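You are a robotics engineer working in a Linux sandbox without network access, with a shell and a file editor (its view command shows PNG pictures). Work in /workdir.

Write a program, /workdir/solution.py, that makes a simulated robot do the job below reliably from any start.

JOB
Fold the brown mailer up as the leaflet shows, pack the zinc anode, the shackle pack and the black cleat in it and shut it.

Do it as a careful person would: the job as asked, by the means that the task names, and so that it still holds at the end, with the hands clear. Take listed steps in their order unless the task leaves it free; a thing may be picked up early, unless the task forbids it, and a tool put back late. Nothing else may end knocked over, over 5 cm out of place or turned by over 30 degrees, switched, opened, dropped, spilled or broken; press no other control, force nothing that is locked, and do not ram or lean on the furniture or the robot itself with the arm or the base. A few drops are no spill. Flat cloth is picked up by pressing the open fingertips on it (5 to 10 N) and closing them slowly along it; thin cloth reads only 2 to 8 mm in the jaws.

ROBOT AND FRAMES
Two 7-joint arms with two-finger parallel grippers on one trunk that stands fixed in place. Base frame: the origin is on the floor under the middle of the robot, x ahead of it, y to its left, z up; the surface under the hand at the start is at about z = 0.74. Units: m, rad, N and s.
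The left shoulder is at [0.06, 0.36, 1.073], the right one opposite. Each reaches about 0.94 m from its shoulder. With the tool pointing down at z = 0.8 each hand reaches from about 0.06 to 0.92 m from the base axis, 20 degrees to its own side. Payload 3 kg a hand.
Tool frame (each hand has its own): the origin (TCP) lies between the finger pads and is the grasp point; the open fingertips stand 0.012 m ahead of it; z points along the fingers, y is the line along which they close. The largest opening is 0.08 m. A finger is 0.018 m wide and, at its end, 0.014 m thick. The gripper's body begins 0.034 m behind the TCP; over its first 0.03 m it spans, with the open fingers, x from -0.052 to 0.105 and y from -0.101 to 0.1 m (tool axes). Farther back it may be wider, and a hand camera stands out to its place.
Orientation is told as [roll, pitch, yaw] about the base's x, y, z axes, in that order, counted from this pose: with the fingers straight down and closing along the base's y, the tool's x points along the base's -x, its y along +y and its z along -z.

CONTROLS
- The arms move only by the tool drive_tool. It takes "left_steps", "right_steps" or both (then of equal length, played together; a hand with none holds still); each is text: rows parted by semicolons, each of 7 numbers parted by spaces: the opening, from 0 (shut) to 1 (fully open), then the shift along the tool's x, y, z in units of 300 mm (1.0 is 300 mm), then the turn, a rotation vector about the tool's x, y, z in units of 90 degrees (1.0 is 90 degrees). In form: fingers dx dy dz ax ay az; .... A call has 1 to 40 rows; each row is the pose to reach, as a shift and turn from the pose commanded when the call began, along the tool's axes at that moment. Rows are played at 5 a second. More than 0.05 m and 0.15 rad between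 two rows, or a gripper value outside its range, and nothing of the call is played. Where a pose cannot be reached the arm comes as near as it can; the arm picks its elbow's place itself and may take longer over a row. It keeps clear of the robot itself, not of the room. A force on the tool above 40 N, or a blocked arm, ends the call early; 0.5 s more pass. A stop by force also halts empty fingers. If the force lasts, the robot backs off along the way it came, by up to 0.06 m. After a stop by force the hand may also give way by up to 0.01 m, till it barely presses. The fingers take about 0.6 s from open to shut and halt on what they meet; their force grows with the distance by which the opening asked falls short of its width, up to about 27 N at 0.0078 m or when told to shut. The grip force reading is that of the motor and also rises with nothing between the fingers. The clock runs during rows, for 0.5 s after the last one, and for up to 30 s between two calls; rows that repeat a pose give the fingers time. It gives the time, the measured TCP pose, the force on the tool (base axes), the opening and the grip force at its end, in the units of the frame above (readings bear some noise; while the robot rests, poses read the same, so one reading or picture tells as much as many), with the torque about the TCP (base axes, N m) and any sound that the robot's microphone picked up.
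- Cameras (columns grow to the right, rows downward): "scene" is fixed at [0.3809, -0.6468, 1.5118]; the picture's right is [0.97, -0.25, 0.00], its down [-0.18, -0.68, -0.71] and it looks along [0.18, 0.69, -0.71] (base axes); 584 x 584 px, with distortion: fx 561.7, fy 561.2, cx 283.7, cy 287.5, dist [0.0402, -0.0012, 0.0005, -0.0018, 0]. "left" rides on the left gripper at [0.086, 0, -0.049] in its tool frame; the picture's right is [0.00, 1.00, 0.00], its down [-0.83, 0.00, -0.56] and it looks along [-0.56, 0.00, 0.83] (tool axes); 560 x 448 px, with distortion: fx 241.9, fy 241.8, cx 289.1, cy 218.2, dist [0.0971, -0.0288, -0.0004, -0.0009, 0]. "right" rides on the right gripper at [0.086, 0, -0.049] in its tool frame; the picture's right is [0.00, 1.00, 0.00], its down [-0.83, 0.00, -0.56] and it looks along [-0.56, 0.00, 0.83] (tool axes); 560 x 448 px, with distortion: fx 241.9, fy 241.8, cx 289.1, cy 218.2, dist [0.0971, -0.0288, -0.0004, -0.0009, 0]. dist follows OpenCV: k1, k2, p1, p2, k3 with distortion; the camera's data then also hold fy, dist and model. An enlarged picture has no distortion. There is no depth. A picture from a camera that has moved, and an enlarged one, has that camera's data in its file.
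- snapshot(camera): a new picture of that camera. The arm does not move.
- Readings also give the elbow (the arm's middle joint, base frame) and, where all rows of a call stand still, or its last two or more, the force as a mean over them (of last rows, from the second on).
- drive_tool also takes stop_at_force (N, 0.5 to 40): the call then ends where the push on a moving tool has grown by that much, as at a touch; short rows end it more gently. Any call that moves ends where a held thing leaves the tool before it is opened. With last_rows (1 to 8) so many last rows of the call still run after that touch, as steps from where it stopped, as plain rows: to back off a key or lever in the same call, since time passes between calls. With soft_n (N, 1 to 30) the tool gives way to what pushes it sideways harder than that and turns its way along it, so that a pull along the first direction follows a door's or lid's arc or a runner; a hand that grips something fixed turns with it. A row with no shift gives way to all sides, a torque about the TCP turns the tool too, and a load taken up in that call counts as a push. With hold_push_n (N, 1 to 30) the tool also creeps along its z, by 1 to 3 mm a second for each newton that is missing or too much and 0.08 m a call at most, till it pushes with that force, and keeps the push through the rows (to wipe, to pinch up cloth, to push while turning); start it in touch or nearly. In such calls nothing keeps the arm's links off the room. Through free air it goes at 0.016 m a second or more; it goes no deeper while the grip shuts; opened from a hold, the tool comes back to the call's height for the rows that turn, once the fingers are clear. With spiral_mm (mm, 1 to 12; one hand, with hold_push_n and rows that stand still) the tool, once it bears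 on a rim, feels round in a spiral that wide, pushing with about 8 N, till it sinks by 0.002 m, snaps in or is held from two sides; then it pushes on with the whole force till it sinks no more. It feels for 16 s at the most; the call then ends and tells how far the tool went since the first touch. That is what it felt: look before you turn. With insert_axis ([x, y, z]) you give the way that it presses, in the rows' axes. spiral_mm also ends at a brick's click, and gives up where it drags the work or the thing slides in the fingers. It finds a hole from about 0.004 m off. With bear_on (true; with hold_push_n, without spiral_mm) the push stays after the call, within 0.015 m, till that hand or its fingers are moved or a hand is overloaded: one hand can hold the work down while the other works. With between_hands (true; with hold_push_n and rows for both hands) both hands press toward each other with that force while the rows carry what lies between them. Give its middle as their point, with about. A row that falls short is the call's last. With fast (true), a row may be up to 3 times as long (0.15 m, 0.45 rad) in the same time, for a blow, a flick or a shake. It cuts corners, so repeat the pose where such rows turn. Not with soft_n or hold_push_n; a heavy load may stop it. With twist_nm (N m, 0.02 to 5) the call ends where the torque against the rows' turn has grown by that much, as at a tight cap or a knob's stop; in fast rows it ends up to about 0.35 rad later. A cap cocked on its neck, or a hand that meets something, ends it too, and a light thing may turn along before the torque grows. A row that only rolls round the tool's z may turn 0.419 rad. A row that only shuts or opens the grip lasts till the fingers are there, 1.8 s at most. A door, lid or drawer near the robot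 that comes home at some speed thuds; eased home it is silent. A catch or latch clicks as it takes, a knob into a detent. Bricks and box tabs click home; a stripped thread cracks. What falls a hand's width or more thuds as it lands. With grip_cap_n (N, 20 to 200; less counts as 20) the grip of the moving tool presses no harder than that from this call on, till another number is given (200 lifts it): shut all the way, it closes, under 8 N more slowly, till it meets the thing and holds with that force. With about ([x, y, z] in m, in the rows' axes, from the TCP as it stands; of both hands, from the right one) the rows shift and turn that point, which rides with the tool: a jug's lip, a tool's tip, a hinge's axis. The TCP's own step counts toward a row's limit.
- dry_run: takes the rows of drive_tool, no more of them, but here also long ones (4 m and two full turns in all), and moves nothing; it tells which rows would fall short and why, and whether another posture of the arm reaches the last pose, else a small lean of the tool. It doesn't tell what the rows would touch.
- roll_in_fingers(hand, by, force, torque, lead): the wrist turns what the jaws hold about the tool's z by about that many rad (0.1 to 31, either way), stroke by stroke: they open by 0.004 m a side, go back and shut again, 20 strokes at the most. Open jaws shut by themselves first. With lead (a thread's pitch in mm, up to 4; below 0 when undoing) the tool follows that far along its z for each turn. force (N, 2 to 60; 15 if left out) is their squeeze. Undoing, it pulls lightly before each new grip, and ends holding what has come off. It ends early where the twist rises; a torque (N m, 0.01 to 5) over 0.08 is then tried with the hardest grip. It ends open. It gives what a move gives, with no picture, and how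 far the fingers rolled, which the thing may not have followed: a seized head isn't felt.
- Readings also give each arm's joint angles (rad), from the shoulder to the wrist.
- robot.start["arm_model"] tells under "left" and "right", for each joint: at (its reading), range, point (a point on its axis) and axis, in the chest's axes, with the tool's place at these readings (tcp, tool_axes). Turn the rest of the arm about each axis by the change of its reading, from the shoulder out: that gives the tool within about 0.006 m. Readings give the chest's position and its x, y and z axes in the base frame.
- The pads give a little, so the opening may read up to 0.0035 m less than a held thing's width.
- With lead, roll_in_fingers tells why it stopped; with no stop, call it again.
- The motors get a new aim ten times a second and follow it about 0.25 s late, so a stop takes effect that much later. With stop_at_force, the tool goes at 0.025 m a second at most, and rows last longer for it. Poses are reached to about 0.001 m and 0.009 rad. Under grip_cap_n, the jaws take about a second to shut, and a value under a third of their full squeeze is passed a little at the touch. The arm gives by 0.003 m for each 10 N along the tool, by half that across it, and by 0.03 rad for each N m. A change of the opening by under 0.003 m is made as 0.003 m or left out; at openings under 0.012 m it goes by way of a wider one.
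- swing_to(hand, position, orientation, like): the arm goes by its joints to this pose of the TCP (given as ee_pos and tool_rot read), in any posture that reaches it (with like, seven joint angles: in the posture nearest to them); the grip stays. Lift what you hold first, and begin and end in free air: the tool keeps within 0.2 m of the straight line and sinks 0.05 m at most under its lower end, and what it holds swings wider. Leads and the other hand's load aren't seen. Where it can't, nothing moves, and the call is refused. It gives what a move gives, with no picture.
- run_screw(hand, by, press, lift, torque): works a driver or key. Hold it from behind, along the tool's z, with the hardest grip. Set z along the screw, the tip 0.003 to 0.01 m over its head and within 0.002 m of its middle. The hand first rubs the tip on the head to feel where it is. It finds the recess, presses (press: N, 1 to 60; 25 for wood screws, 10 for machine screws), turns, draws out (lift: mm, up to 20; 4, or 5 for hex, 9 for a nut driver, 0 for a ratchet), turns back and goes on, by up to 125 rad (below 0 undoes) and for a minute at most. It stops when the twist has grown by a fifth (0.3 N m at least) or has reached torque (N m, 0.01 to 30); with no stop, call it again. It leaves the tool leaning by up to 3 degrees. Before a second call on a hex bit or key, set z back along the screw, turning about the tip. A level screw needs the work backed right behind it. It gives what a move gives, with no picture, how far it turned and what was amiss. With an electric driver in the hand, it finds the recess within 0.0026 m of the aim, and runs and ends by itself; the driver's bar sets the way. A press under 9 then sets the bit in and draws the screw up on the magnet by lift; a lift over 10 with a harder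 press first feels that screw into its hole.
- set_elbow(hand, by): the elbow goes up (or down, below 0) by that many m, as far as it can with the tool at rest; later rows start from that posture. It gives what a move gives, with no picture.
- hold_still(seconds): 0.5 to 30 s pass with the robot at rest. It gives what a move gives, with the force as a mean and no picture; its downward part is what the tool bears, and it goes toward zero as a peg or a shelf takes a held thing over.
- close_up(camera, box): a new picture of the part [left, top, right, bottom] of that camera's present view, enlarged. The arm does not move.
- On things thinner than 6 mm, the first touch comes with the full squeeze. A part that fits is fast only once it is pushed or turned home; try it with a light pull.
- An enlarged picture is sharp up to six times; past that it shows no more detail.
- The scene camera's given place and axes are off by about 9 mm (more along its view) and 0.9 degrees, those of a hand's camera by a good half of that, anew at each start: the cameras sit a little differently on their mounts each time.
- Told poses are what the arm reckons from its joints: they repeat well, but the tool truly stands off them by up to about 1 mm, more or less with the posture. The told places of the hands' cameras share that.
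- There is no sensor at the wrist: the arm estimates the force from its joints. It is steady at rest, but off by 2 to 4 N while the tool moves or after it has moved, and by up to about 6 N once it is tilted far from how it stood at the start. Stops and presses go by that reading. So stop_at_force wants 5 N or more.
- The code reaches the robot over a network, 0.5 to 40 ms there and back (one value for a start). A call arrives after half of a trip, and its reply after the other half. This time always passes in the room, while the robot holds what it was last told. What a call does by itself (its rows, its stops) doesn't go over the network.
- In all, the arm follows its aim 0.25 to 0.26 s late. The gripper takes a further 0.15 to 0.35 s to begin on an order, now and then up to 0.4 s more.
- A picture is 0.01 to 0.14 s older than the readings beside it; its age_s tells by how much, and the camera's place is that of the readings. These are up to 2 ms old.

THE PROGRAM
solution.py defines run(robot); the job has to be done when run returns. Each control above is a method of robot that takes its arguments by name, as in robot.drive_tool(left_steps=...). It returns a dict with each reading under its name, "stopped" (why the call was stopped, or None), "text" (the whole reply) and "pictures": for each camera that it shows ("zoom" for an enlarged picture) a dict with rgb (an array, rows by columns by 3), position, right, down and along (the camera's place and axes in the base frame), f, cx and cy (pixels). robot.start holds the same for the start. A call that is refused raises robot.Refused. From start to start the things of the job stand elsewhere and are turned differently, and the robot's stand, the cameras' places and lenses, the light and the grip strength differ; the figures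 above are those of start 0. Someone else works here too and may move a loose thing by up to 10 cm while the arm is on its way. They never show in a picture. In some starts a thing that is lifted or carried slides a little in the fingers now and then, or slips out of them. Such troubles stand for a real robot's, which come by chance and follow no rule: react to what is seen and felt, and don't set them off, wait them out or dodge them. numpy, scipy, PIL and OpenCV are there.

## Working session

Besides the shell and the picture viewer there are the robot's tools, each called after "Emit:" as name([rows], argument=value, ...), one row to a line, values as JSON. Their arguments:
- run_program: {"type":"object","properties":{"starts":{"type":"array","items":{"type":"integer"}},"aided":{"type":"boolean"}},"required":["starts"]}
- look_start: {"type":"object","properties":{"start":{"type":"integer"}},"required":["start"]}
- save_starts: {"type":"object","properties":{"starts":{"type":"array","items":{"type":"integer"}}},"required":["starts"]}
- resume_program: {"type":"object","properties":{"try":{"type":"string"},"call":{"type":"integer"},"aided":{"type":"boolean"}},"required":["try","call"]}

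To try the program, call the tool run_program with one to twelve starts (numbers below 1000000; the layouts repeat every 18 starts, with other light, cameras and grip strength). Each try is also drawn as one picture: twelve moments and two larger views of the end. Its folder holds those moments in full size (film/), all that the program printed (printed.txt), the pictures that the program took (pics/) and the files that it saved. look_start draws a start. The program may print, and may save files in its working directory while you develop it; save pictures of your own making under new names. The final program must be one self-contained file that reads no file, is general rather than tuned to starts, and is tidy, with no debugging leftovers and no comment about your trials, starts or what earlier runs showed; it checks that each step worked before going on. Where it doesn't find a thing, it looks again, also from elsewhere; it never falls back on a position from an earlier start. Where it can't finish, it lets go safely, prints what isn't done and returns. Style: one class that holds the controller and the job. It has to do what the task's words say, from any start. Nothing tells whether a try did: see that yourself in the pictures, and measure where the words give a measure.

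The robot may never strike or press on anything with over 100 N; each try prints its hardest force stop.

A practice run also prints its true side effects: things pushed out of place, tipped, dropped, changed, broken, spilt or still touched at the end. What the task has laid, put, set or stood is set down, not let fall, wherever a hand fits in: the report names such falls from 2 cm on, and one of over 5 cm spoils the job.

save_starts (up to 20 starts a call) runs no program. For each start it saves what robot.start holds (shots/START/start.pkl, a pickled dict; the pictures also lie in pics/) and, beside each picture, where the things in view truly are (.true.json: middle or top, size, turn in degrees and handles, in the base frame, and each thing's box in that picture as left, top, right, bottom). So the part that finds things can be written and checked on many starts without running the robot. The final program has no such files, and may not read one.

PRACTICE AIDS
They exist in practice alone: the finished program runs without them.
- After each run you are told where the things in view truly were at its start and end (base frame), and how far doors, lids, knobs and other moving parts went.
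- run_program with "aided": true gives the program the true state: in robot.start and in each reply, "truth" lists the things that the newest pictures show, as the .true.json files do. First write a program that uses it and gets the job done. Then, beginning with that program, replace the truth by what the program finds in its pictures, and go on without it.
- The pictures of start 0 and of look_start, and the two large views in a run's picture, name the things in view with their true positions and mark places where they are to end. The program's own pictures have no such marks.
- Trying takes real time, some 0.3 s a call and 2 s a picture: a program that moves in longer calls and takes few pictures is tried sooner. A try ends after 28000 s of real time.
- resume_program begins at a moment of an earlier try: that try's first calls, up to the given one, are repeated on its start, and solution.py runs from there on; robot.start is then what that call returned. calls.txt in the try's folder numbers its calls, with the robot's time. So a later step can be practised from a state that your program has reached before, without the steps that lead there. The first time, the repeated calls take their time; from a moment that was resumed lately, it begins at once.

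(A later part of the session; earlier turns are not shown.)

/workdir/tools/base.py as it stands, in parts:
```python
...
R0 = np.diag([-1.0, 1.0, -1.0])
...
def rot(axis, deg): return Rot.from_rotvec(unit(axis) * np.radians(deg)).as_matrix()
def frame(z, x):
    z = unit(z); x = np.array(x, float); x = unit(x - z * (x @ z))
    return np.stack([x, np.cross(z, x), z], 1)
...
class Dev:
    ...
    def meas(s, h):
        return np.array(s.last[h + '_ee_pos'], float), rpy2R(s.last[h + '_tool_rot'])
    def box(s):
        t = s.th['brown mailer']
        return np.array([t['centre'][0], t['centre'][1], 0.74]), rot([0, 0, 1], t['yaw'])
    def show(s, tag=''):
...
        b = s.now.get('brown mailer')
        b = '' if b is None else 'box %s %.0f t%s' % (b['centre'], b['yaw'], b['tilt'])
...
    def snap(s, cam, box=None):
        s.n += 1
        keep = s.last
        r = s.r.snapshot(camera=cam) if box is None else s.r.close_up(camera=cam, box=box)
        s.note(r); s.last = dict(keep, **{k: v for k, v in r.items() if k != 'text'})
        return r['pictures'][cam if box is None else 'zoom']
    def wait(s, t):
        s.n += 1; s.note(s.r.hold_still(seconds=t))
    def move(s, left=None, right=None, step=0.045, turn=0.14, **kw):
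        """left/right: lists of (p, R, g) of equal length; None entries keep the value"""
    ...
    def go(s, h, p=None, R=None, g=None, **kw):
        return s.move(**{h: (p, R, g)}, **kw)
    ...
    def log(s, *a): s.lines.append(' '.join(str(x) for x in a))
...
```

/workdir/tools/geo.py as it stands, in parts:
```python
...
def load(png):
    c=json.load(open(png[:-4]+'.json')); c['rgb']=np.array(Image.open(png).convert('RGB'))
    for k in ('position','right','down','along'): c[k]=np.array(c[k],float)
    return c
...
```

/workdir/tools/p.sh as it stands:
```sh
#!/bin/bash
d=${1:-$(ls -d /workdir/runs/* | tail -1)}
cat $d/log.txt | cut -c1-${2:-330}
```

Emit:
run_program(starts=[15], aided=true)

```text
start 15: the program ran to its end; ended at 118 s after 86 calls; force stops 0; side effects: parcel is still touched; picture: runs/018_start15/film.png
truly, at the start (base frame, m): brown mailer middle [0.52, 0.006, 0.741], turned -91.0 degrees; zinc anode middle [0.544, 0.326, 0.748], turned 111.0 degrees; brown mailer inside top [0.524, 0.006, 0.743], turned -91.0 degrees; shackle pack middle [0.606, -0.294, 0.748], turned -60.0 degrees; black cleat middle [0.814, 0.291, 0.748], turned -176.0 degrees; brown mailer right outer wall middle [0.518, -0.119, 0.741], turned to -0.0 degrees (shut 90.0, open 0.0); brown mailer right wall top middle [0.517, -0.154, 0.741], turned to 0.0 degrees (shut 90.0, open 0.0); brown mailer right inner wall middle [0.517, -0.188, 0.741], turned to 0.0 degrees (shut 90.0, open 0.0); brown mailer right front ear middle [0.434, -0.106, 0.741], turned to -0.0 degrees (shut 90.0, open 0.0); brown mailer right back ear middle [0.602, -0.109, 0.741], turned to 0.0 degrees (shut 90.0, open 0.0); brown mailer front wall middle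 [0.435, 0.007, 0.741], turned to 0.0 degrees (shut 90.0, open 0.0); brown mailer left inner wall middle [0.523, 0.2, 0.741], turned to 0.0 degrees (shut 90.0, open 0.0); brown mailer back wall middle [0.605, 0.005, 0.741], turned to -0.0 degrees (shut 90.0, open 0.0); brown mailer left wall top middle [0.522, 0.166, 0.741], turned to 0.0 degrees (shut 90.0, open 0.0); brown mailer right lid wing middle [0.688, -0.102, 0.741], turned to 0.0 degrees (shut 90.0, open 0.0); red pouring cup middle [0.705, 0.448, 0.77], turned -90.0 degrees
truly, at the end (base frame, m): brown mailer middle [0.524, 0.012, 0.741], turned -91.0 degrees; brown mailer inside top [0.528, 0.012, 0.743], turned -91.0 degrees; shackle pack middle [0.606, -0.294, 0.748], turned -60.0 degrees; black cleat middle [0.814, 0.291, 0.748], turned -176.0 degrees; brown mailer back wall middle [0.609, 0.01, 0.741], turned to 0.0 degrees (shut 90.0, open 0.0); brown mailer right back ear middle [0.606, -0.104, 0.742], turned to 0.0 degrees (shut 90.0, open 0.0); brown mailer right outer wall middle [0.521, -0.113, 0.742], turned to 0.0 degrees (shut 90.0, open 0.0); brown mailer front wall middle [0.439, 0.013, 0.742], turned to 0.1 degrees (shut 90.0, open 0.0); brown mailer right wall top middle [0.521, -0.148, 0.742], turned to -0.0 degrees (shut 90.0, open 0.0); brown mailer lid middle [0.693, 0.008, 0.741], turned to -0.0 degrees (shut 90.0, open 0.0); brown mailer right front ear middle [0.437, -0.1, 0.742], turned to 0.0 degrees (shut 90.0, open 0.0); brown mailer left back ear middle [0.61, 0.124, 0.742], turned to 0.1 degrees (shut 90.0, open 0.0); brown mailer left outer wall middle [0.526, 0.137, 0.742], turned to 0.1 degrees (shut 90.0, open 0.0); brown mailer right lid wing middle [0.691, -0.097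, 0.742], turned to 0.0 degrees (shut 90.0, open 0.0); brown mailer right inner wall middle [0.52, -0.182, 0.742], turned to -0.0 degrees (shut 90.0, open 0.0); brown mailer left front ear middle [0.442, 0.127, 0.742], turned to -0.0 degrees (shut 90.0, open 0.0)
truly, parts that move: brown mailer right outer wall turns from 90 (shut) to 0 (open) degrees: -0 at the start, -0 to 0.1 on the way, 0 at the end; brown mailer right wall top turns from 90 (shut) to 0 (open) degrees: 0 at the start, 0 to 0 on the way, -0 at the end; brown mailer right inner wall turns from 90 (shut) to 0 (open) degrees: 0 at the start, 0 to 0 on the way, -0 at the end; brown mailer right front ear turns from 90 (shut) to 0 (open) degrees: -0 at the start, -0 to -0 on the way, 0 at the end; brown mailer right back ear turns from 90 (shut) to 0 (open) degrees: 0 at the start, 0 to 0 on the way, 0 at the end; brown mailer front wall turns from 90 (shut) to 0 (open) degrees: 0 at the start, 0 to 0.1 on the way, 0.1 at the end; brown mailer left inner wall turns from 90 (shut) to 0 (open) degrees: 0 at the start, 0 to 0 on the way, 0 at the end; brown mailer back wall turns from 90 (shut) to 0 (open) degrees: -0 at the start, -0 to -0 on the way, 0 at the end
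```

```bash
cd /workdir; tools/p.sh
```

```text
0 0 0.001 {} ['9.1/0.1', '8.9/0.1', '8.9/0.1', '9.6/0.0', '9.2/0.3', '7.5/0.0']
0 0 0.0004 {} ['10.6/0.1', '9.7/0.0', '9.6/0.0', '9.1/0.3', '8.9/0.1', '8.3/0.1']
0 0 0.004 {} ['8.7/0.2', '8.6/0.1', '8.5/0.1', '8.4/0.0', '9.1/0.1', '7.9/0.1']
0.3 0 0.001 {} ['8.7/0.0', '8.6/0.0', '8.4/0.0', '8.4/0.1', '8.2/0.1', '9.2/0.1']
0 30 0.001 {} ['10.5/0.1', '10.0/0.3', '9.4/0.5', '9.1/0.3', '9.4/0.4', '10.5/0.3']
0 30 0.004 {} ['13.3/0.3', '11.1/0.1', '13.0/0.3', '13.3/0.3', '12.3/0.5', '11.7/0.4']
0 0 0.001 {'stop_at_force': 10} ['1.7/0.2', '1.5/0.4', '1.1/0.2', '1.1/0.4', '1.4/0.3', '8.2/0.2']
```

```bash
cd /workdir; cat tools/base.py > solution.py; cat >> solution.py <<'E'
def job(d):
    c, M = d.box()
    W = lambda u, v, w: c + M @ np.array([u, v, w])
    d.move(left=(W(0, 0.0, 0.05), None, 0), right=([0.4, -0.3, 1.0], None, 0))
    d.snap('left')
    sg = 1
    for g, t, side, depth, sp in ((0, 0, 0, 0.001, 0.004), (0, 0, 0, 0.005, 0.004), (0, 0, 0, 0.003, 0.015), (0, 15, 0, 0.003, 0.004), (0, 30, 0, 0.003, 0.004), (0, 45, 0, 0.003, 0.004), (0, 45, 0, 0.001, 0.004), (0, 0, 15, 0.003, 0.004), (0.4, 30, 0, 0.003, 0.004)):
        c, M = d.box()
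        R = rot([0, 1, 0], -t) @ rot([1, 0, 0], side) @ R0
        low = 0.003 + 0.012 * np.cos(np.radians(t + side)) + 0.008 * np.sin(np.radians(t)) + 0.0135 * np.sin(np.radians(side))
        try:
            d.move(left=[(W(0, 0.05, low + 0.02), R, g), (W(0, 0.05, low + 0.003),)], step=0.02)
            d.go('left', W(0, 0.05, low - depth), step=0.002)
            f0 = d.last['left_force']; z = d.meas('left')[0][2]
            d.go('left', W(0, 0.05, low - depth) + [0, sg * 0.04, 0], step=sp)
            d.log(g, t, side, depth, sp, 'z %.4f' % (z - 0.74 - low), f0, d.last['left_force'], 'moved', d.box()[0] - c, d.th['brown mailer']['yaw'])
        except Halt: pass
        d.go('left', d.cmd['left'][0] + [0, 0, 0.02], step=0.01)
        sg = -sg
E
```

```text
(no output)
```

Emit:
run_program(starts=[15], aided=true)

```text
start 15: the program ran to its end; ended at 50 s after 38 calls; force stops 2, the hardest at 49 N; side effects: none; picture: runs/019_start15/film.png
truly, at the start (base frame, m): brown mailer middle [0.52, 0.006, 0.741], turned -91.0 degrees; zinc anode middle [0.544, 0.326, 0.748], turned 111.0 degrees; brown mailer inside top [0.524, 0.006, 0.743], turned -91.0 degrees; shackle pack middle [0.606, -0.294, 0.748], turned -60.0 degrees; black cleat middle [0.814, 0.291, 0.748], turned -176.0 degrees; brown mailer right outer wall middle [0.518, -0.119, 0.741], turned to -0.0 degrees (shut 90.0, open 0.0); brown mailer right wall top middle [0.517, -0.154, 0.741], turned to 0.0 degrees (shut 90.0, open 0.0); brown mailer right inner wall middle [0.517, -0.188, 0.741], turned to 0.0 degrees (shut 90.0, open 0.0); brown mailer right front ear middle [0.434, -0.106, 0.741], turned to -0.0 degrees (shut 90.0, open 0.0); brown mailer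 right back ear middle [0.602, -0.109, 0.741], turned to 0.0 degrees (shut 90.0, open 0.0); brown mailer front wall middle [0.435, 0.007, 0.741], turned to 0.0 degrees (shut 90.0, open 0.0); brown mailer left inner wall middle [0.523, 0.2, 0.741], turned to 0.0 degrees (shut 90.0, open 0.0); brown mailer back wall middle [0.605, 0.005, 0.741], turned to -0.0 degrees (shut 90.0, open 0.0); brown mailer left wall top middle [0.522, 0.166, 0.741], turned to 0.0 degrees (shut 90.0, open 0.0); brown mailer right lid wing middle [0.688, -0.102, 0.741], turned to 0.0 degrees (shut 90.0, open 0.0); red pouring cup middle [0.705, 0.448, 0.77], turned -90.0 degrees
truly, at the end (base frame, m): brown mailer middle [0.523, 0.053, 0.742], turned -92.0 degrees; zinc anode middle [0.544, 0.326, 0.748], turned 111.0 degrees; brown mailer inside top [0.527, 0.053, 0.743], turned -92.0 degrees; shackle pack middle [0.606, -0.294, 0.748], turned -60.0 degrees; black cleat middle [0.814, 0.291, 0.748], turned -176.0 degrees; brown mailer back wall middle [0.609, 0.05, 0.742], turned to 0.0 degrees (shut 90.0, open 0.0); brown mailer left back ear middle [0.611, 0.163, 0.742], turned to 0.1 degrees (shut 90.0, open 0.0); brown mailer lid middle [0.693, 0.047, 0.742], turned to -0.0 degrees (shut 90.0, open 0.0); brown mailer left outer wall middle [0.528, 0.178, 0.742], turned to 0.1 degrees (shut 90.0, open 0.0); brown mailer right back ear middle [0.603, -0.064, 0.742], turned to 0.0 degrees (shut 90.0, open 0.0); brown mailer front wall middle [0.438, 0.056, 0.742], turned to 0.1 degrees (shut 90.0, open 0.0); brown mailer right outer wall middle [0.519, -0.072, 0.742], turned to 0.0 degrees (shut 90.0, open 0.0); brown mailer left lid wing middle [0.697, 0.152, 0.742], turned to 0.0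 degrees (shut 90.0, open 0.0); brown mailer left wall top middle [0.529, 0.212, 0.742], turned to 0.0 degrees (shut 90.0, open 0.0); brown mailer left front ear middle [0.443, 0.169, 0.742], turned to 0.3 degrees (shut 90.0, open 0.0); brown mailer right lid wing middle [0.689, -0.058, 0.742], turned to 0.2 degrees (shut 90.0, open 0.0)
truly, parts that move: brown mailer right outer wall turns from 90 (shut) to 0 (open) degrees: -0 at the start, -0 to 0.2 on the way, 0 at the end; brown mailer right wall top turns from 90 (shut) to 0 (open) degrees: 0 at the start, 0 to 0 on the way, -0 at the end; brown mailer right inner wall turns from 90 (shut) to 0 (open) degrees: 0 at the start, 0 to 0 on the way, 0 at the end; brown mailer right front ear turns from 90 (shut) to 0 (open) degrees: -0 at the start, -0 to 0.4 on the way, 0.4 at the end; brown mailer right back ear turns from 90 (shut) to 0 (open) degrees: 0 at the start, 0 to 0 on the way, 0 at the end; brown mailer front wall turns from 90 (shut) to 0 (open) degrees: 0 at the start, 0 to 0.1 on the way, 0.1 at the end; brown mailer left inner wall turns from 90 (shut) to 0 (open) degrees: 0 at the start, 0 to 0 on the way, -0 at the end; brown mailer back wall turns from 90 (shut) to 0 (open) degrees: -0 at the start, -0.1 to -0 on the way, 0 at the end
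```

```bash
cd /workdir; tools/p.sh
```

```text
0 0 0 0.001 0.004 z 0.0002 [-0.3, 0.4, 2.2] [-0.6, -1.3, 2.5] moved [0.002 0.007 0.   ] -91.0
#9 STOP t=12  | box [0.523, 0.01, 0.741] -91 t0 | FL[0.0, 1.7, 1.1] FR[-0.6, 1.6, 0.2] stopped in row 3 (left hand): the force on the tool passed its limit at 40 N (the readings are from after the stop); the commanded ['stops so far: 1, the hardest at 40 N']
0 0 0 0.003 0.015 z 0.0004 [-2.2, -0.2, 6.7] [0.1, -3.9, 7.1] moved [0.    0.025 0.   ] -91.0
0 15 0 0.003 0.004 z 0.0002 [-2.5, 2.9, 8.9] [-0.2, 5.7, 11.2] moved [ 0.002 -0.028  0.   ] -91.0
0 30 0 0.003 0.004 z 0.0002 [-0.9, 3.4, 10.0] [-2.4, -1.2, 8.2] moved [0.001 0.024 0.   ] -92.0
#25 STOP t=31  | box [0.525, 0.026, 0.742] -91 t0 | FL[2.3, 0.9, 5.4] FR[-1.7, -0.3, 0.2] stopped in row 4 (left hand): the force on the tool passed its limit at 49 N (the readings are from after the stop); the commanded ['stops so far: 2, the hardest at 49 N']
SHORT left 0.014065097819638172
0 45 0 0.001 0.004 z 0.0099 [0.0, 4.3, 29.3] [-3.6, -15.1, 28.4] moved [-0.002  0.022  0.   ] -92.0
SHORT left 0.01528495992798153
0 0 15 0.003 0.004 z -0.0003 [-3.1, 3.0, 10.5] [0.5, 4.0, 11.3] moved [ 0.001 -0.028  0.   ] -92.0
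0.4 30 0 0.003 0.004 z 0.0003 [-2.4, 4.1, 14.1] [-2.7, -2.3, 12.2] moved [0.    0.027 0.   ] -92.0
```

```bash
cd /workdir; ls; ls tools view | head -80; cat tools/base.py; cat solution.py | tail -60
```

```text
pics
runs
shots
solution.py
start0
tools
view
tools:
base.py
geo.py
handview.py
last.sh
mont.py
p.sh
tile.py
tops.py

view:
a.png
blank.png
leaf.png
leaf0.png
mont0.png
mont1.png
import numpy as np, cv2
from scipy.spatial.transform import Rotation as Rot, Slerp
np.set_printoptions(precision=4, suppress=True, linewidth=200)
R0 = np.diag([-1.0, 1.0, -1.0])
HANDS = ('left', 'right')
def rpy2R(r): return Rot.from_euler('xyz', r).as_matrix() @ R0
def R2rpy(R): return Rot.from_matrix(R @ R0).as_euler('xyz')
def unit(v): v = np.array(v, float); return v / np.linalg.norm(v)
def rot(axis, deg): return Rot.from_rotvec(unit(axis) * np.radians(deg)).as_matrix()
def frame(z, x):
    z = unit(z); x = np.array(x, float); x = unit(x - z * (x @ z))
    return np.stack([x, np.cross(z, x), z], 1)
SHORT = {'right':'R','left':'L','front':'F','back':'B','wall':'w','ear':'e','outer':'o','inner':'i','top':'t','lid':'lid','wing':'wg','tuck':'tuck','flap':''}
class Halt(Exception): pass
class Dev:
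    def __init__(s, robot):
        s.r = robot; s.lines = []; s.last = robot.start; s.n = 0
        s.cmd = {h: s.meas(h) for h in HANDS}
        s.grip = {h: min(1, s.last[h + '_finger_gap'] / 0.08) for h in HANDS}
        for h in HANDS:
            if s.grip[h] < 0.02: s.grip[h] = 0
        s.th = {}
        s.note(s.last)
    def note(s, r):
        s.last = r
        s.now = {}
        for t in r.get('truth', []) or []:
            s.th[t['name']] = t; s.now[t['name']] = t
    def meas(s, h):
        return np.array(s.last[h + '_ee_pos'], float), rpy2R(s.last[h + '_tool_rot'])
    def box(s):
        t = s.th['brown mailer']
        return np.array([t['centre'][0], t['centre'][1], 0.74]), rot([0, 0, 1], t['yaw'])
    def show(s, tag=''):
        a = ' '.join(''.join(SHORT[w] for w in n.split()[2:]) + '=%.0f' % t['now'] for n, t in sorted(s.now.items()) if 'now' in t and 'mailer' in n and abs(t['now']) > 0.6)
        b = s.now.get('brown mailer')
        b = '' if b is None else 'box %s %.0f t%s' % (b['centre'], b['yaw'], b['tilt'])
        snd = [l for l in s.last['text'].split('\n') if not l.startswith(('time_s', 'left_', 'right_', 'chest', 'left joints', 'right joints', 'taken')) and l != s.last.get('stopped') and 'times; it has' not in l]
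        s.lines.append('#%d %s t=%.0f %s | %s | FL%s FR%s %s %s' % (s.n, tag, s.last.get('time_s', -1), a, b, s.last.get('left_force'), s.last.get('right_force'), (s.last.get('stopped') or '')[:130], snd or ''))
    def snap(s, cam, box=None):
        s.n += 1
        keep = s.last
        r = s.r.snapshot(camera=cam) if box is None else s.r.close_up(camera=cam, box=box)
        s.note(r); s.last = dict(keep, **{k: v for k, v in r.items() if k != 'text'})
        return r['pictures'][cam if box is None else 'zoom']
    def wait(s, t):
        s.n += 1; s.note(s.r.hold_still(seconds=t))
    def move(s, left=None, right=None, step=0.045, turn=0.14, **kw):
        """left/right: lists of (p, R, g) of equal length; None entries keep the value"""
        paths = {h: (w if isinstance(w, list) else [w]) for h, w in (('left', left), ('right', right)) if w is not None}
        cur = {h: (*s.cmd[h], s.grip[h]) for h in paths}
        rows = []
        for k in range(max(len(w) for w in paths.values())):
            nxt = {}
            n = 1
            for h, w in paths.items():
                e = tuple(w[min(k, len(w) - 1)]) + (None, None)
                p = cur[h][0] if e[0] is None else np.array(e[0], float)
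                R = cur[h][1] if e[1] is None else e[1]
                g = cur[h][2] if e[2] is None else e[2]
                rv = Rot.from_matrix(cur[h][1].T @ R).as_rotvec()
                n = max(n, int(np.ceil(np.linalg.norm(p - cur[h][0]) / step - 1e-6)), int(np.ceil(np.linalg.norm(rv) / turn - 1e-6)))
                nxt[h] = (p, R, g, rv)
            for i in range(1, n + 1):
                rows.append({h: (cur[h][0] + (nxt[h][0] - cur[h][0]) * i / n, cur[h][1] @ Rot.from_rotvec(nxt[h][3] * i / n).as_matrix(), nxt[h][2]) for h in paths})
            cur = {h: nxt[h][:3] for h in paths}
        while rows:
            part, rows = rows[:40], rows[40:]
            args = {}
            for h in paths:
                p0, Ra = s.cmd[h]
                args[h + '_steps'] = ';'.join(' '.join('%.5f' % v for v in [r[h][2], *(Ra.T @ (r[h][0] - p0) / 0.3), *(Rot.from_matrix(Ra.T @ r[h][1]).as_rotvec() / (np.pi / 2))]) for r in part)
            s.n += 1
            s.note(s.r.drive_tool(**args, **kw))
            for h in paths:
                s.grip[h] = part[-1][h][2]
                s.cmd[h] = part[-1][h][:2]
                err = np.linalg.norm(s.meas(h)[0] - s.cmd[h][0])
                if s.last['stopped'] or 'hold_push_n' in kw or 'soft_n' in kw or err > 0.012:
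                    if not s.last['stopped'] and err > 0.012: s.log('SHORT', h, err)
                    s.cmd[h] = s.meas(h)
            if s.last['stopped']:
                if 'as much as was asked' not in s.last['stopped']:
                    s.show('STOP'); raise Halt()
                break
            if 'out of reach' in s.last['text']:
                s.show('SHORT'); raise Halt()
        return s.last
    def go(s, h, p=None, R=None, g=None, **kw):
        return s.move(**{h: (p, R, g)}, **kw)
    def dry(s, **paths):
        args = {}
        for h, w in paths.items():
            p0, Ra = s.cmd[h]
            args[h + '_steps'] = ';'.join(' '.join('%.5f' % v for v in [s.grip[h], *(Ra.T @ (np.array(p) - p0) / 0.3), *(Rot.from_matrix(Ra.T @ R).as_rotvec() / (np.pi / 2))]) for p, R in w)
        s.n += 1
        return s.r.dry_run(**args)
    def log(s, *a): s.lines.append(' '.join(str(x) for x in a))
def run(robot):
    d = Dev(robot)
    try: job(d)
    except Halt:
        d.snap('scene'); d.snap('left'); d.snap('right')
    finally: open('log.txt', 'w').write('\n'.join(d.lines) + '\n')
            for i in range(1, n + 1):
                rows.append({h: (cur[h][0] + (nxt[h][0] - cur[h][0]) * i / n, cur[h][1] @ Rot.from_rotvec(nxt[h][3] * i / n).as_matrix(), nxt[h][2]) for h in paths})
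            cur = {h: nxt[h][:3] for h in paths}
        while rows:
            part, rows = rows[:40], rows[40:]
            args = {}
            for h in paths:
                p0, Ra = s.cmd[h]
                args[h + '_steps'] = ';'.join(' '.join('%.5f' % v for v in [r[h][2], *(Ra.T @ (r[h][0] - p0) / 0.3), *(Rot.from_matrix(Ra.T @ r[h][1]).as_rotvec() / (np.pi / 2))]) for r in part)
            s.n += 1
            s.note(s.r.drive_tool(**args, **kw))
            for h in paths:
                s.grip[h] = part[-1][h][2]
                s.cmd[h] = part[-1][h][:2]
                err = np.linalg.norm(s.meas(h)[0] - s.cmd[h][0])
                if s.last['stopped'] or 'hold_push_n' in kw or 'soft_n' in kw or err > 0.012:
                    if not s.last['stopped'] and err > 0.012: s.log('SHORT', h, err)
                    s.cmd[h] = s.meas(h)
            if s.last['stopped']:
                if 'as much as was asked' not in s.last['stopped']:
                    s.show('STOP'); raise Halt()
                break
            if 'out of reach' in s.last['text']:
                s.show('SHORT'); raise Halt()
        return s.last
    def go(s, h, p=None, R=None, g=None, **kw):
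        return s.move(**{h: (p, R, g)}, **kw)
    def dry(s, **paths):
        args = {}
        for h, w in paths.items():
            p0, Ra = s.cmd[h]
            args[h + '_steps'] = ';'.join(' '.join('%.5f' % v for v in [s.grip[h], *(Ra.T @ (np.array(p) - p0) / 0.3), *(Rot.from_matrix(Ra.T @ R).as_rotvec() / (np.pi / 2))]) for p, R in w)
        s.n += 1
        return s.r.dry_run(**args)
    def log(s, *a): s.lines.append(' '.join(str(x) for x in a))
def run(robot):
    d = Dev(robot)
    try: job(d)
    except Halt:
        d.snap('scene'); d.snap('left'); d.snap('right')
    finally: open('log.txt', 'w').write('\n'.join(d.lines) + '\n')
def job(d):
    c, M = d.box()
    W = lambda u, v, w: c + M @ np.array([u, v, w])
    d.move(left=(W(0, 0.0, 0.05), None, 0), right=([0.4, -0.3, 1.0], None, 0))
    d.snap('left')
    sg = 1
    for g, t, side, depth, sp in ((0, 0, 0, 0.001, 0.004), (0, 0, 0, 0.005, 0.004), (0, 0, 0, 0.003, 0.015), (0, 15, 0, 0.003, 0.004), (0, 30, 0, 0.003, 0.004), (0, 45, 0, 0.003, 0.004), (0, 45, 0, 0.001, 0.004), (0, 0, 15, 0.003, 0.004), (0.4, 30, 0, 0.003, 0.004)):
        c, M = d.box()
        R = rot([0, 1, 0], -t) @ rot([1, 0, 0], side) @ R0
        low = 0.003 + 0.012 * np.cos(np.radians(t + side)) + 0.008 * np.sin(np.radians(t)) + 0.0135 * np.sin(np.radians(side))
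        try:
            d.move(left=[(W(0, 0.05, low + 0.02), R, g), (W(0, 0.05, low + 0.003),)], step=0.02)
            d.go('left', W(0, 0.05, low - depth), step=0.002)
            f0 = d.last['left_force']; z = d.meas('left')[0][2]
            d.go('left', W(0, 0.05, low - depth) + [0, sg * 0.04, 0], step=sp)
            d.log(g, t, side, depth, sp, 'z %.4f' % (z - 0.74 - low), f0, d.last['left_force'], 'moved', d.box()[0] - c, d.th['brown mailer']['yaw'])
        except Halt: pass
        d.go('left', d.cmd['left'][0] + [0, 0, 0.02], step=0.01)
        sg = -sg
```

Emit:
look_start(start=7)

```text
time_s: 0.0
left_ee_pos: [0.3818, 0.3441, 0.9961]
left_tool_rot: [0.0, 0.0, 0.001]
left_force: [0.0, 0.0, 0.0]
left_moment: [0.0, 0.0, 0.0]
left_finger_gap: 0.08
left_gripper_force: 0.1
left_joint angles: [-0.016, -0.625, 0.072, 2.866, 0.054, 0.901, 0.01]
left_elbow: [-0.0579, 0.3519, 1.3771]
right_ee_pos: [0.5191, -0.0966, 1.0022]
right_tool_rot: [0.0, 0.0, 0.002]
right_force: [0.0, 0.0, 0.0]
right_moment: [0.0, 0.0, 0.0]
right_finger_gap: 0.08
right_gripper_force: 0.1
right_joint angles: [0.445, 0.026, 0.075, 2.225, -0.003, 0.89, 0.522]
right_elbow: [0.1391, -0.3151, 1.3869]
chest position: [-0.0001, -0.0, 1.073]
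chest axes: [[1.0, 0.0004, 0.0], [-0.0004, 1.0, 0.0], [0.0, 0.0, 1.0]]
pictures: runs/020_start7/pics/000_scene.png, runs/020_start7/pics/000_right.png, runs/020_start7/pics/000_left.png
```

View /workdir/runs/020_start7/pics/000_scene.png

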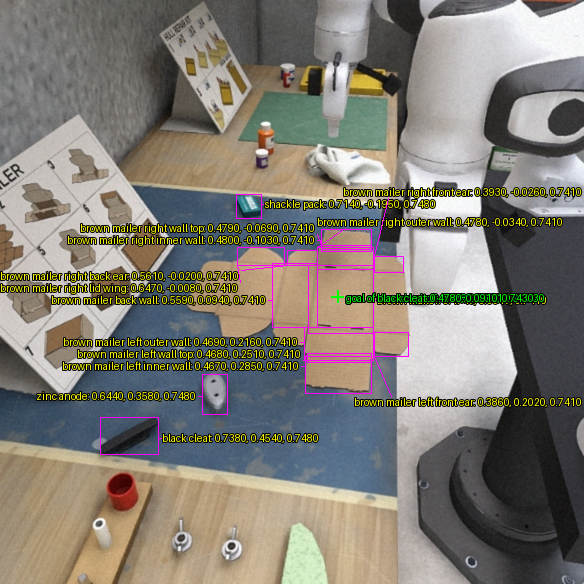

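View /workdir/view/leaf.png

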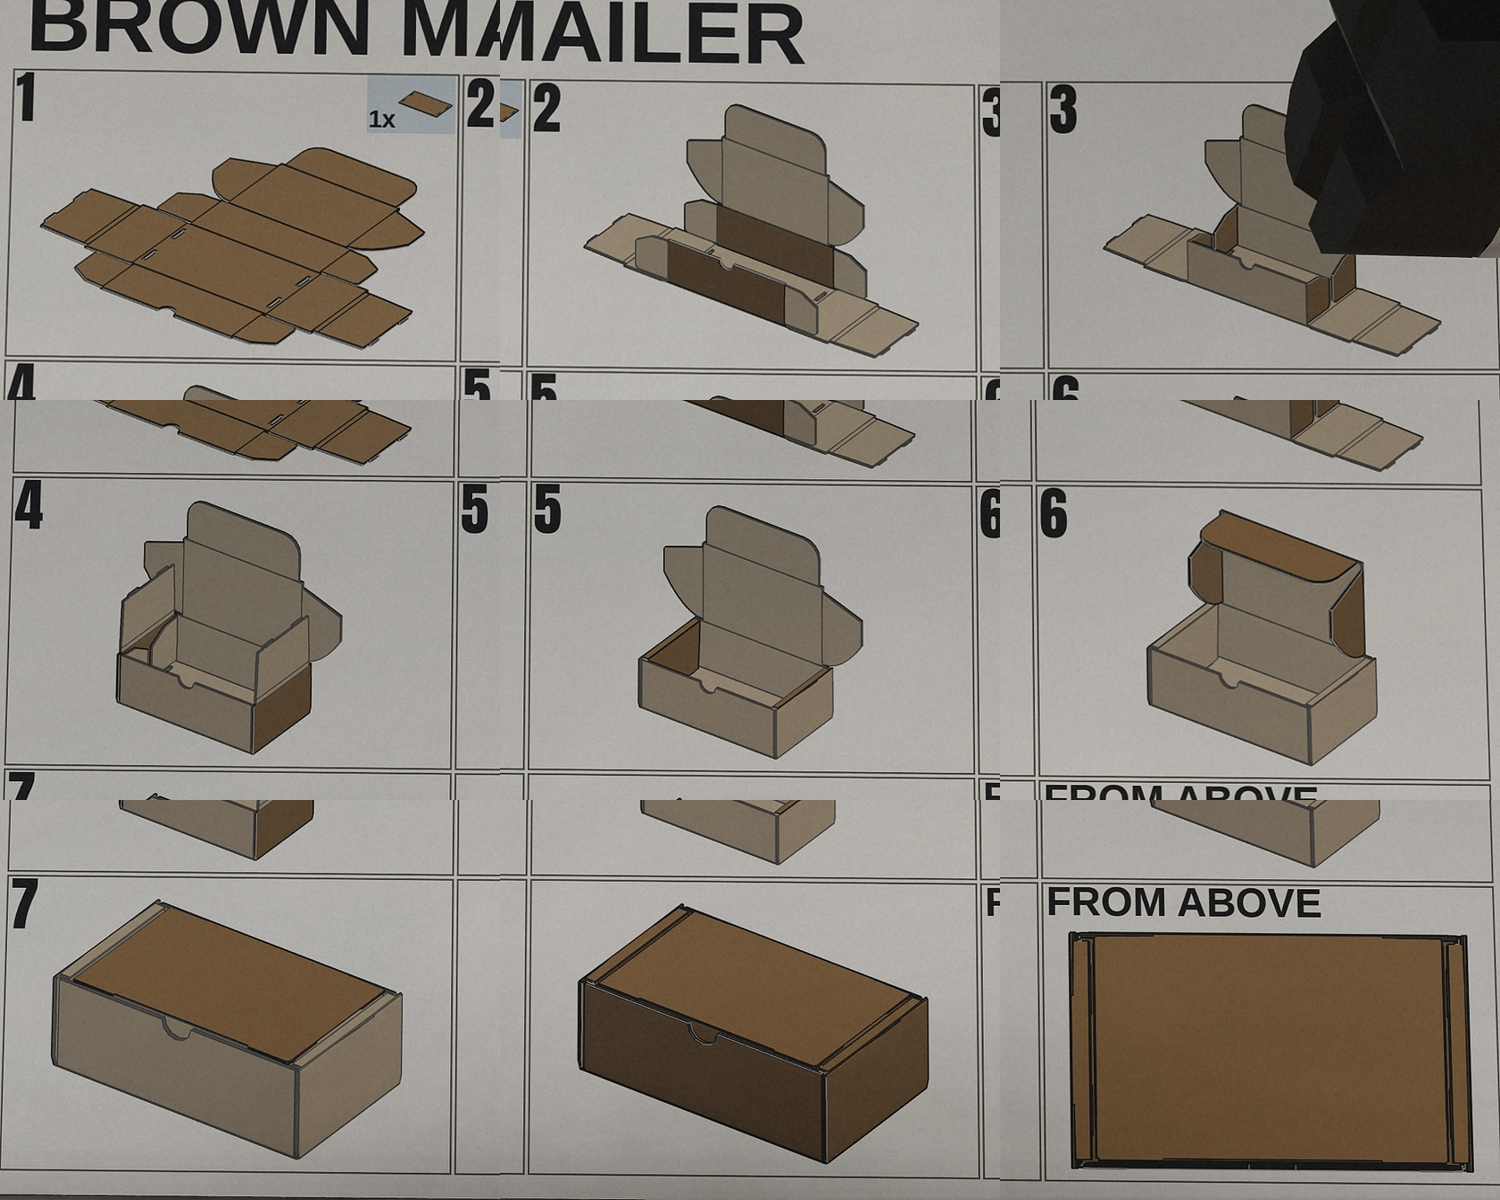

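View /workdir/view/blank.png

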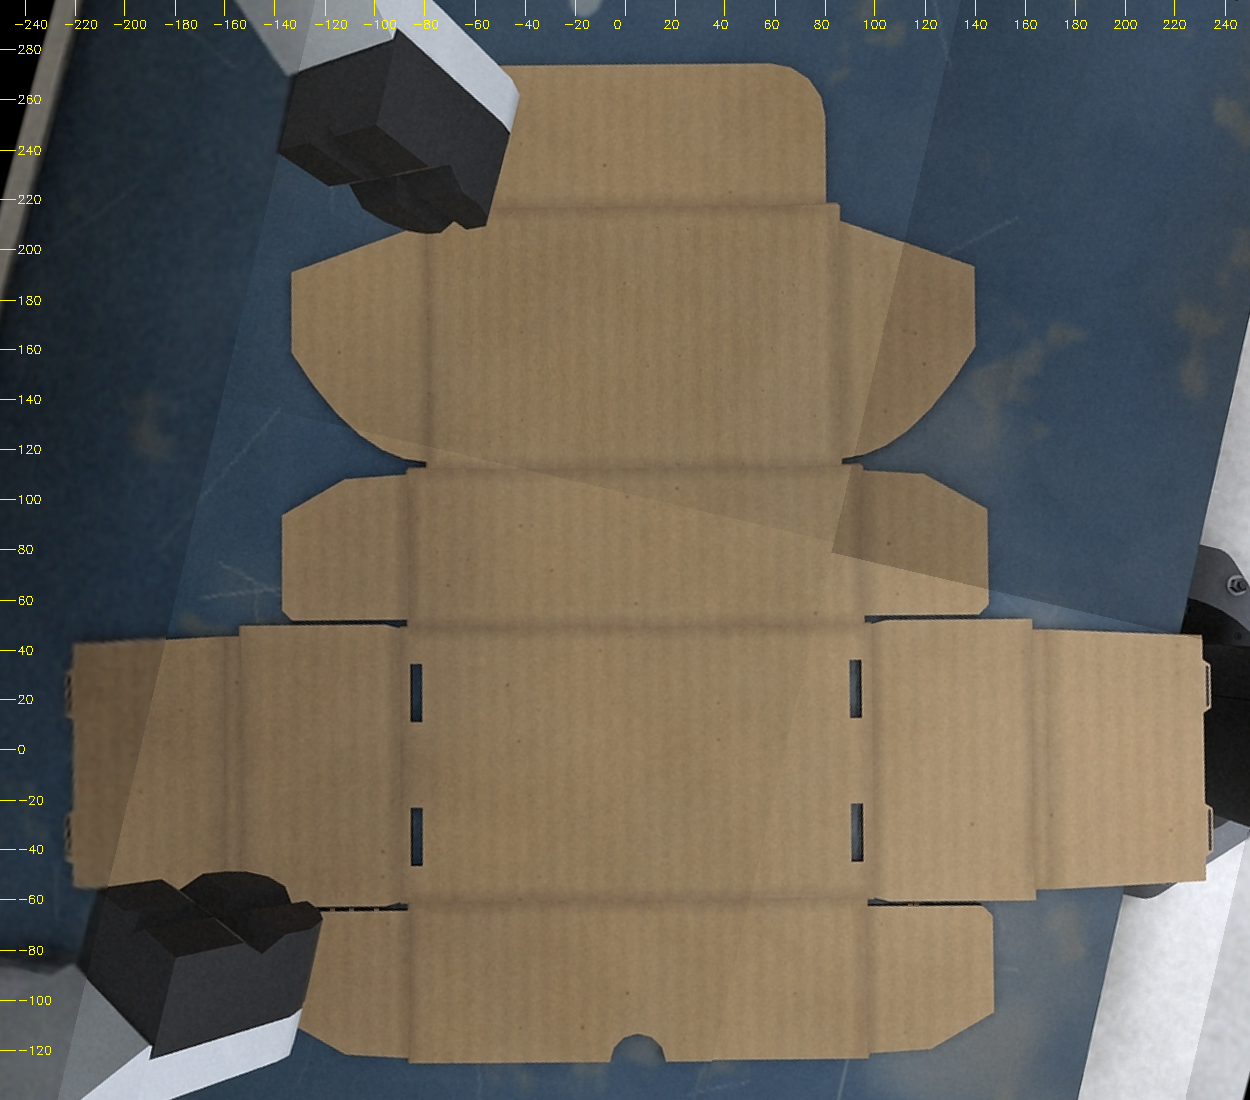

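```bash
cd /workdir; python3 -c "
import pickle,numpy as np
s=pickle.load(open('shots/7/start.pkl','rb'))
m=s['arm_model']
print(m.keys())
for h in ('left','right'):
    print(m[h])
"; python3 -c "
import json
t=json.load(open('/workdir/shots/7/pics/000_scene.true.json'))
for x in (t if isinstance(t,list) else t['things'])[:4]: print(x)
"
```

```text
dict_keys(['left', 'right'])
{'at': [-0.01606, -0.62535, 0.07121, 2.86653, 0.05376, 0.89989, 0.01012], 'range': [[-2.86234, 2.86234], [-1.72788, 1.72788], [-2.86234, 2.86234], [0.10472, 3.03687], [-2.86234, 2.86234], [-0.57596, 3.12414], [-3.64774, 2.07694]], 'point': [[0.06, 0.36, 0.0], [0.06, 0.36, 0.0], [-0.125, 0.357, 0.2562], [-0.0582, 0.3522, 0.3044], [0.2938, 0.3448, 0.1302], [0.2938, 0.3448, 0.1302], [0.3818, 0.344, 0.0232]], 'axis': [[0.0, 0.0, -1.0], [-0.016, 0.9999, 0.0], [0.5854, 0.0094, -0.8107], [0.0417, 0.9983, 0.0416], [-0.7833, 0.0068, 0.6216], [0.0083, 1.0, -0.0004], [-0.0001, 0.0004, 1.0]], 'slides': [False, False, False, False, False, False, False], 'tcp': [0.3818, 0.344, -0.0768], 'tool_axes': [[-1.0, -0.0019, -0.0001], [-0.0019, 1.0, -0.0004], [0.0001, -0.0004, -1.0]]}
{'at': [0.44523, 0.0267, 0.07575, 2.22495, -0.00262, 0.89029, 0.52185], 'range': [[-2.86234, 2.86234], [-1.72788, 1.72788], [-2.86234, 2.86234], [0.10472, 3.03687], [-2.86234, 2.86234], [-0.57596, 3.12414], [-3.64774, 2.07694]], 'point': [[0.06, -0.36, 0.0], [0.06, -0.36, 0.0], [0.0676, -0.3564, 0.3159], [0.1391, -0.3153, 0.3137], [0.4428, -0.1407, 0.1361], [0.4428, -0.1407, 0.1361], [0.5191, -0.0968, 0.0291]], 'axis': [[0.0, 0.0, 1.0], [-0.4306, 0.9025, 0.0], [0.0241, 0.0115, 0.9996], [-0.4976, 0.8674, 0.002], [0.6734, 0.3878, -0.6293], [-0.4991, 0.8665, -0.0001], [-0.0001, -0.0002, -1.0]], 'slides': [False, False, False, False, False,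 False, False], 'tcp': [0.5191, -0.0968, -0.0709], 'tool_axes': [[-1.0, -0.0007, 0.0001], [-0.0007, 1.0, -0.0002], [-0.0001, -0.0002, -1.0]]}
{'name': 'brown mailer', 'centre': [0.474, 0.091, 0.741], 'size': [0.186, 0.108, 0.003], 'yaw': -88.0, 'tilt': 0, 'foot_top_z': [0.74, 0.743], 'box': [308, 265, 373, 333]}
{'name': 'zinc anode', 'centre': [0.644, 0.358, 0.748], 'size': [0.072, 0.034, 0.016], 'yaw': 114.0, 'tilt': 0, 'foot_top_z': [0.74, 0.756], 'box': [202, 374, 227, 414]}
{'name': 'brown mailer inside', 'top': [0.478, 0.091, 0.743], 'size': [0.142, 0.081], 'yaw': -88.0}
{'name': 'shackle pack', 'centre': [0.714, -0.195, 0.748], 'size': [0.075, 0.04, 0.016], 'yaw': 116.0, 'tilt': 0, 'foot_top_z': [0.74, 0.756], 'box': [236, 194, 261, 218]}
```

```bash
cd /workdir; cat tools/base.py > solution.py; cat >> solution.py <<'EOF'
def job(d):
    c, M = d.box()
    U, V, Z = M.T
    W = lambda u, v, w: c + M @ np.array([u, v, w])
    # push by the tuck end
    Rv = frame(-Z, -V)
    d.move(right=[(W(0, 0.295, 0.10), Rv, 0), (W(0, 0.295, 0.02),), (W(0, 0.295, 0.0133),)], left=([0.45, 0.36, 1.0], None, 0))
    d.go('right', W(0, 0.286 - 0.025, 0.0133), step=0.008)
    d.move(right=[(W(0, 0.27, 0.10),), (W(0.2, 0.0, 0.15),)])
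    d.snap('scene'); d.show('pushed')
    c, M = d.box()
    U, V, Z = M.T
    # left hand holds, camera toward the back
    for a in (-60, -120, -179):
        d.go('left', W(-0.1, 0.03, 0.2), rot(Z, a) @ frame(-Z, -V))
    d.log(d.last['left_joint angles'])
    Rl = rot(U, -12) @ frame(-Z, V)
    d.move(left=[(W(-0.02, 0.035, 0.04), Rl), (W(-0.02, 0.035, 0.02),)])
    d.go('left', W(-0.02, 0.035, 0.0165 - 0.003), step=0.002)
    d.show('hold')
    def Rr(t): return rot(U, t) @ frame(-Z, -V)
    def tip(p, R): return p - R @ np.array([-0.007, 0, 0.010])
    def arc(a, r=0.05, off=0.003):
        a = np.radians(a)
        return W(0.03, -0.054 - r * np.cos(a) - off * np.sin(a), r * np.sin(a) - off * np.cos(a))
    d.move(right=[(W(0.03, -0.16, 0.10), Rr(30)), (W(0.03, -0.15, 0.0), Rr(45))])
    for top in (30, 60, 90, 110, 125):
        if top == 30:
            d.go('right', tip(arc(-8), Rr(45)), Rr(45), step=0.01)
            lo = -5
        else:
            d.move(right=[(tip(arc(lo - 10, 0.09), Rr(45)), Rr(45)), (tip(arc(lo - 10), Rr(45)), Rr(45))], step=0.01)
        for a0 in range(int(lo), top, 30):
            d.move(right=[(tip(arc(a), Rr(45)), Rr(45)) for a in np.linspace(a0, min(top, a0 + 30), 7)], step=0.01)
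            d.show('fold %d' % min(top, a0 + 30))
        d.snap('scene'); d.show('top')
        d.move(right=[(tip(arc(a), Rr(45)), Rr(45)) for a in np.linspace(top, max(top - 70, -8), 8)], step=0.01)
        d.show('back')
        d.wait(3); d.show('wait')
        lo = d.th['brown mailer front wall']['now']
        if lo < 5: lo = 2
        d.go('right', tip(arc(max(top - 70, -8), 0.09), Rr(45)), step=0.02)
        d.show('away')
    d.snap('scene')
EOF
```

```text
(no output)
```

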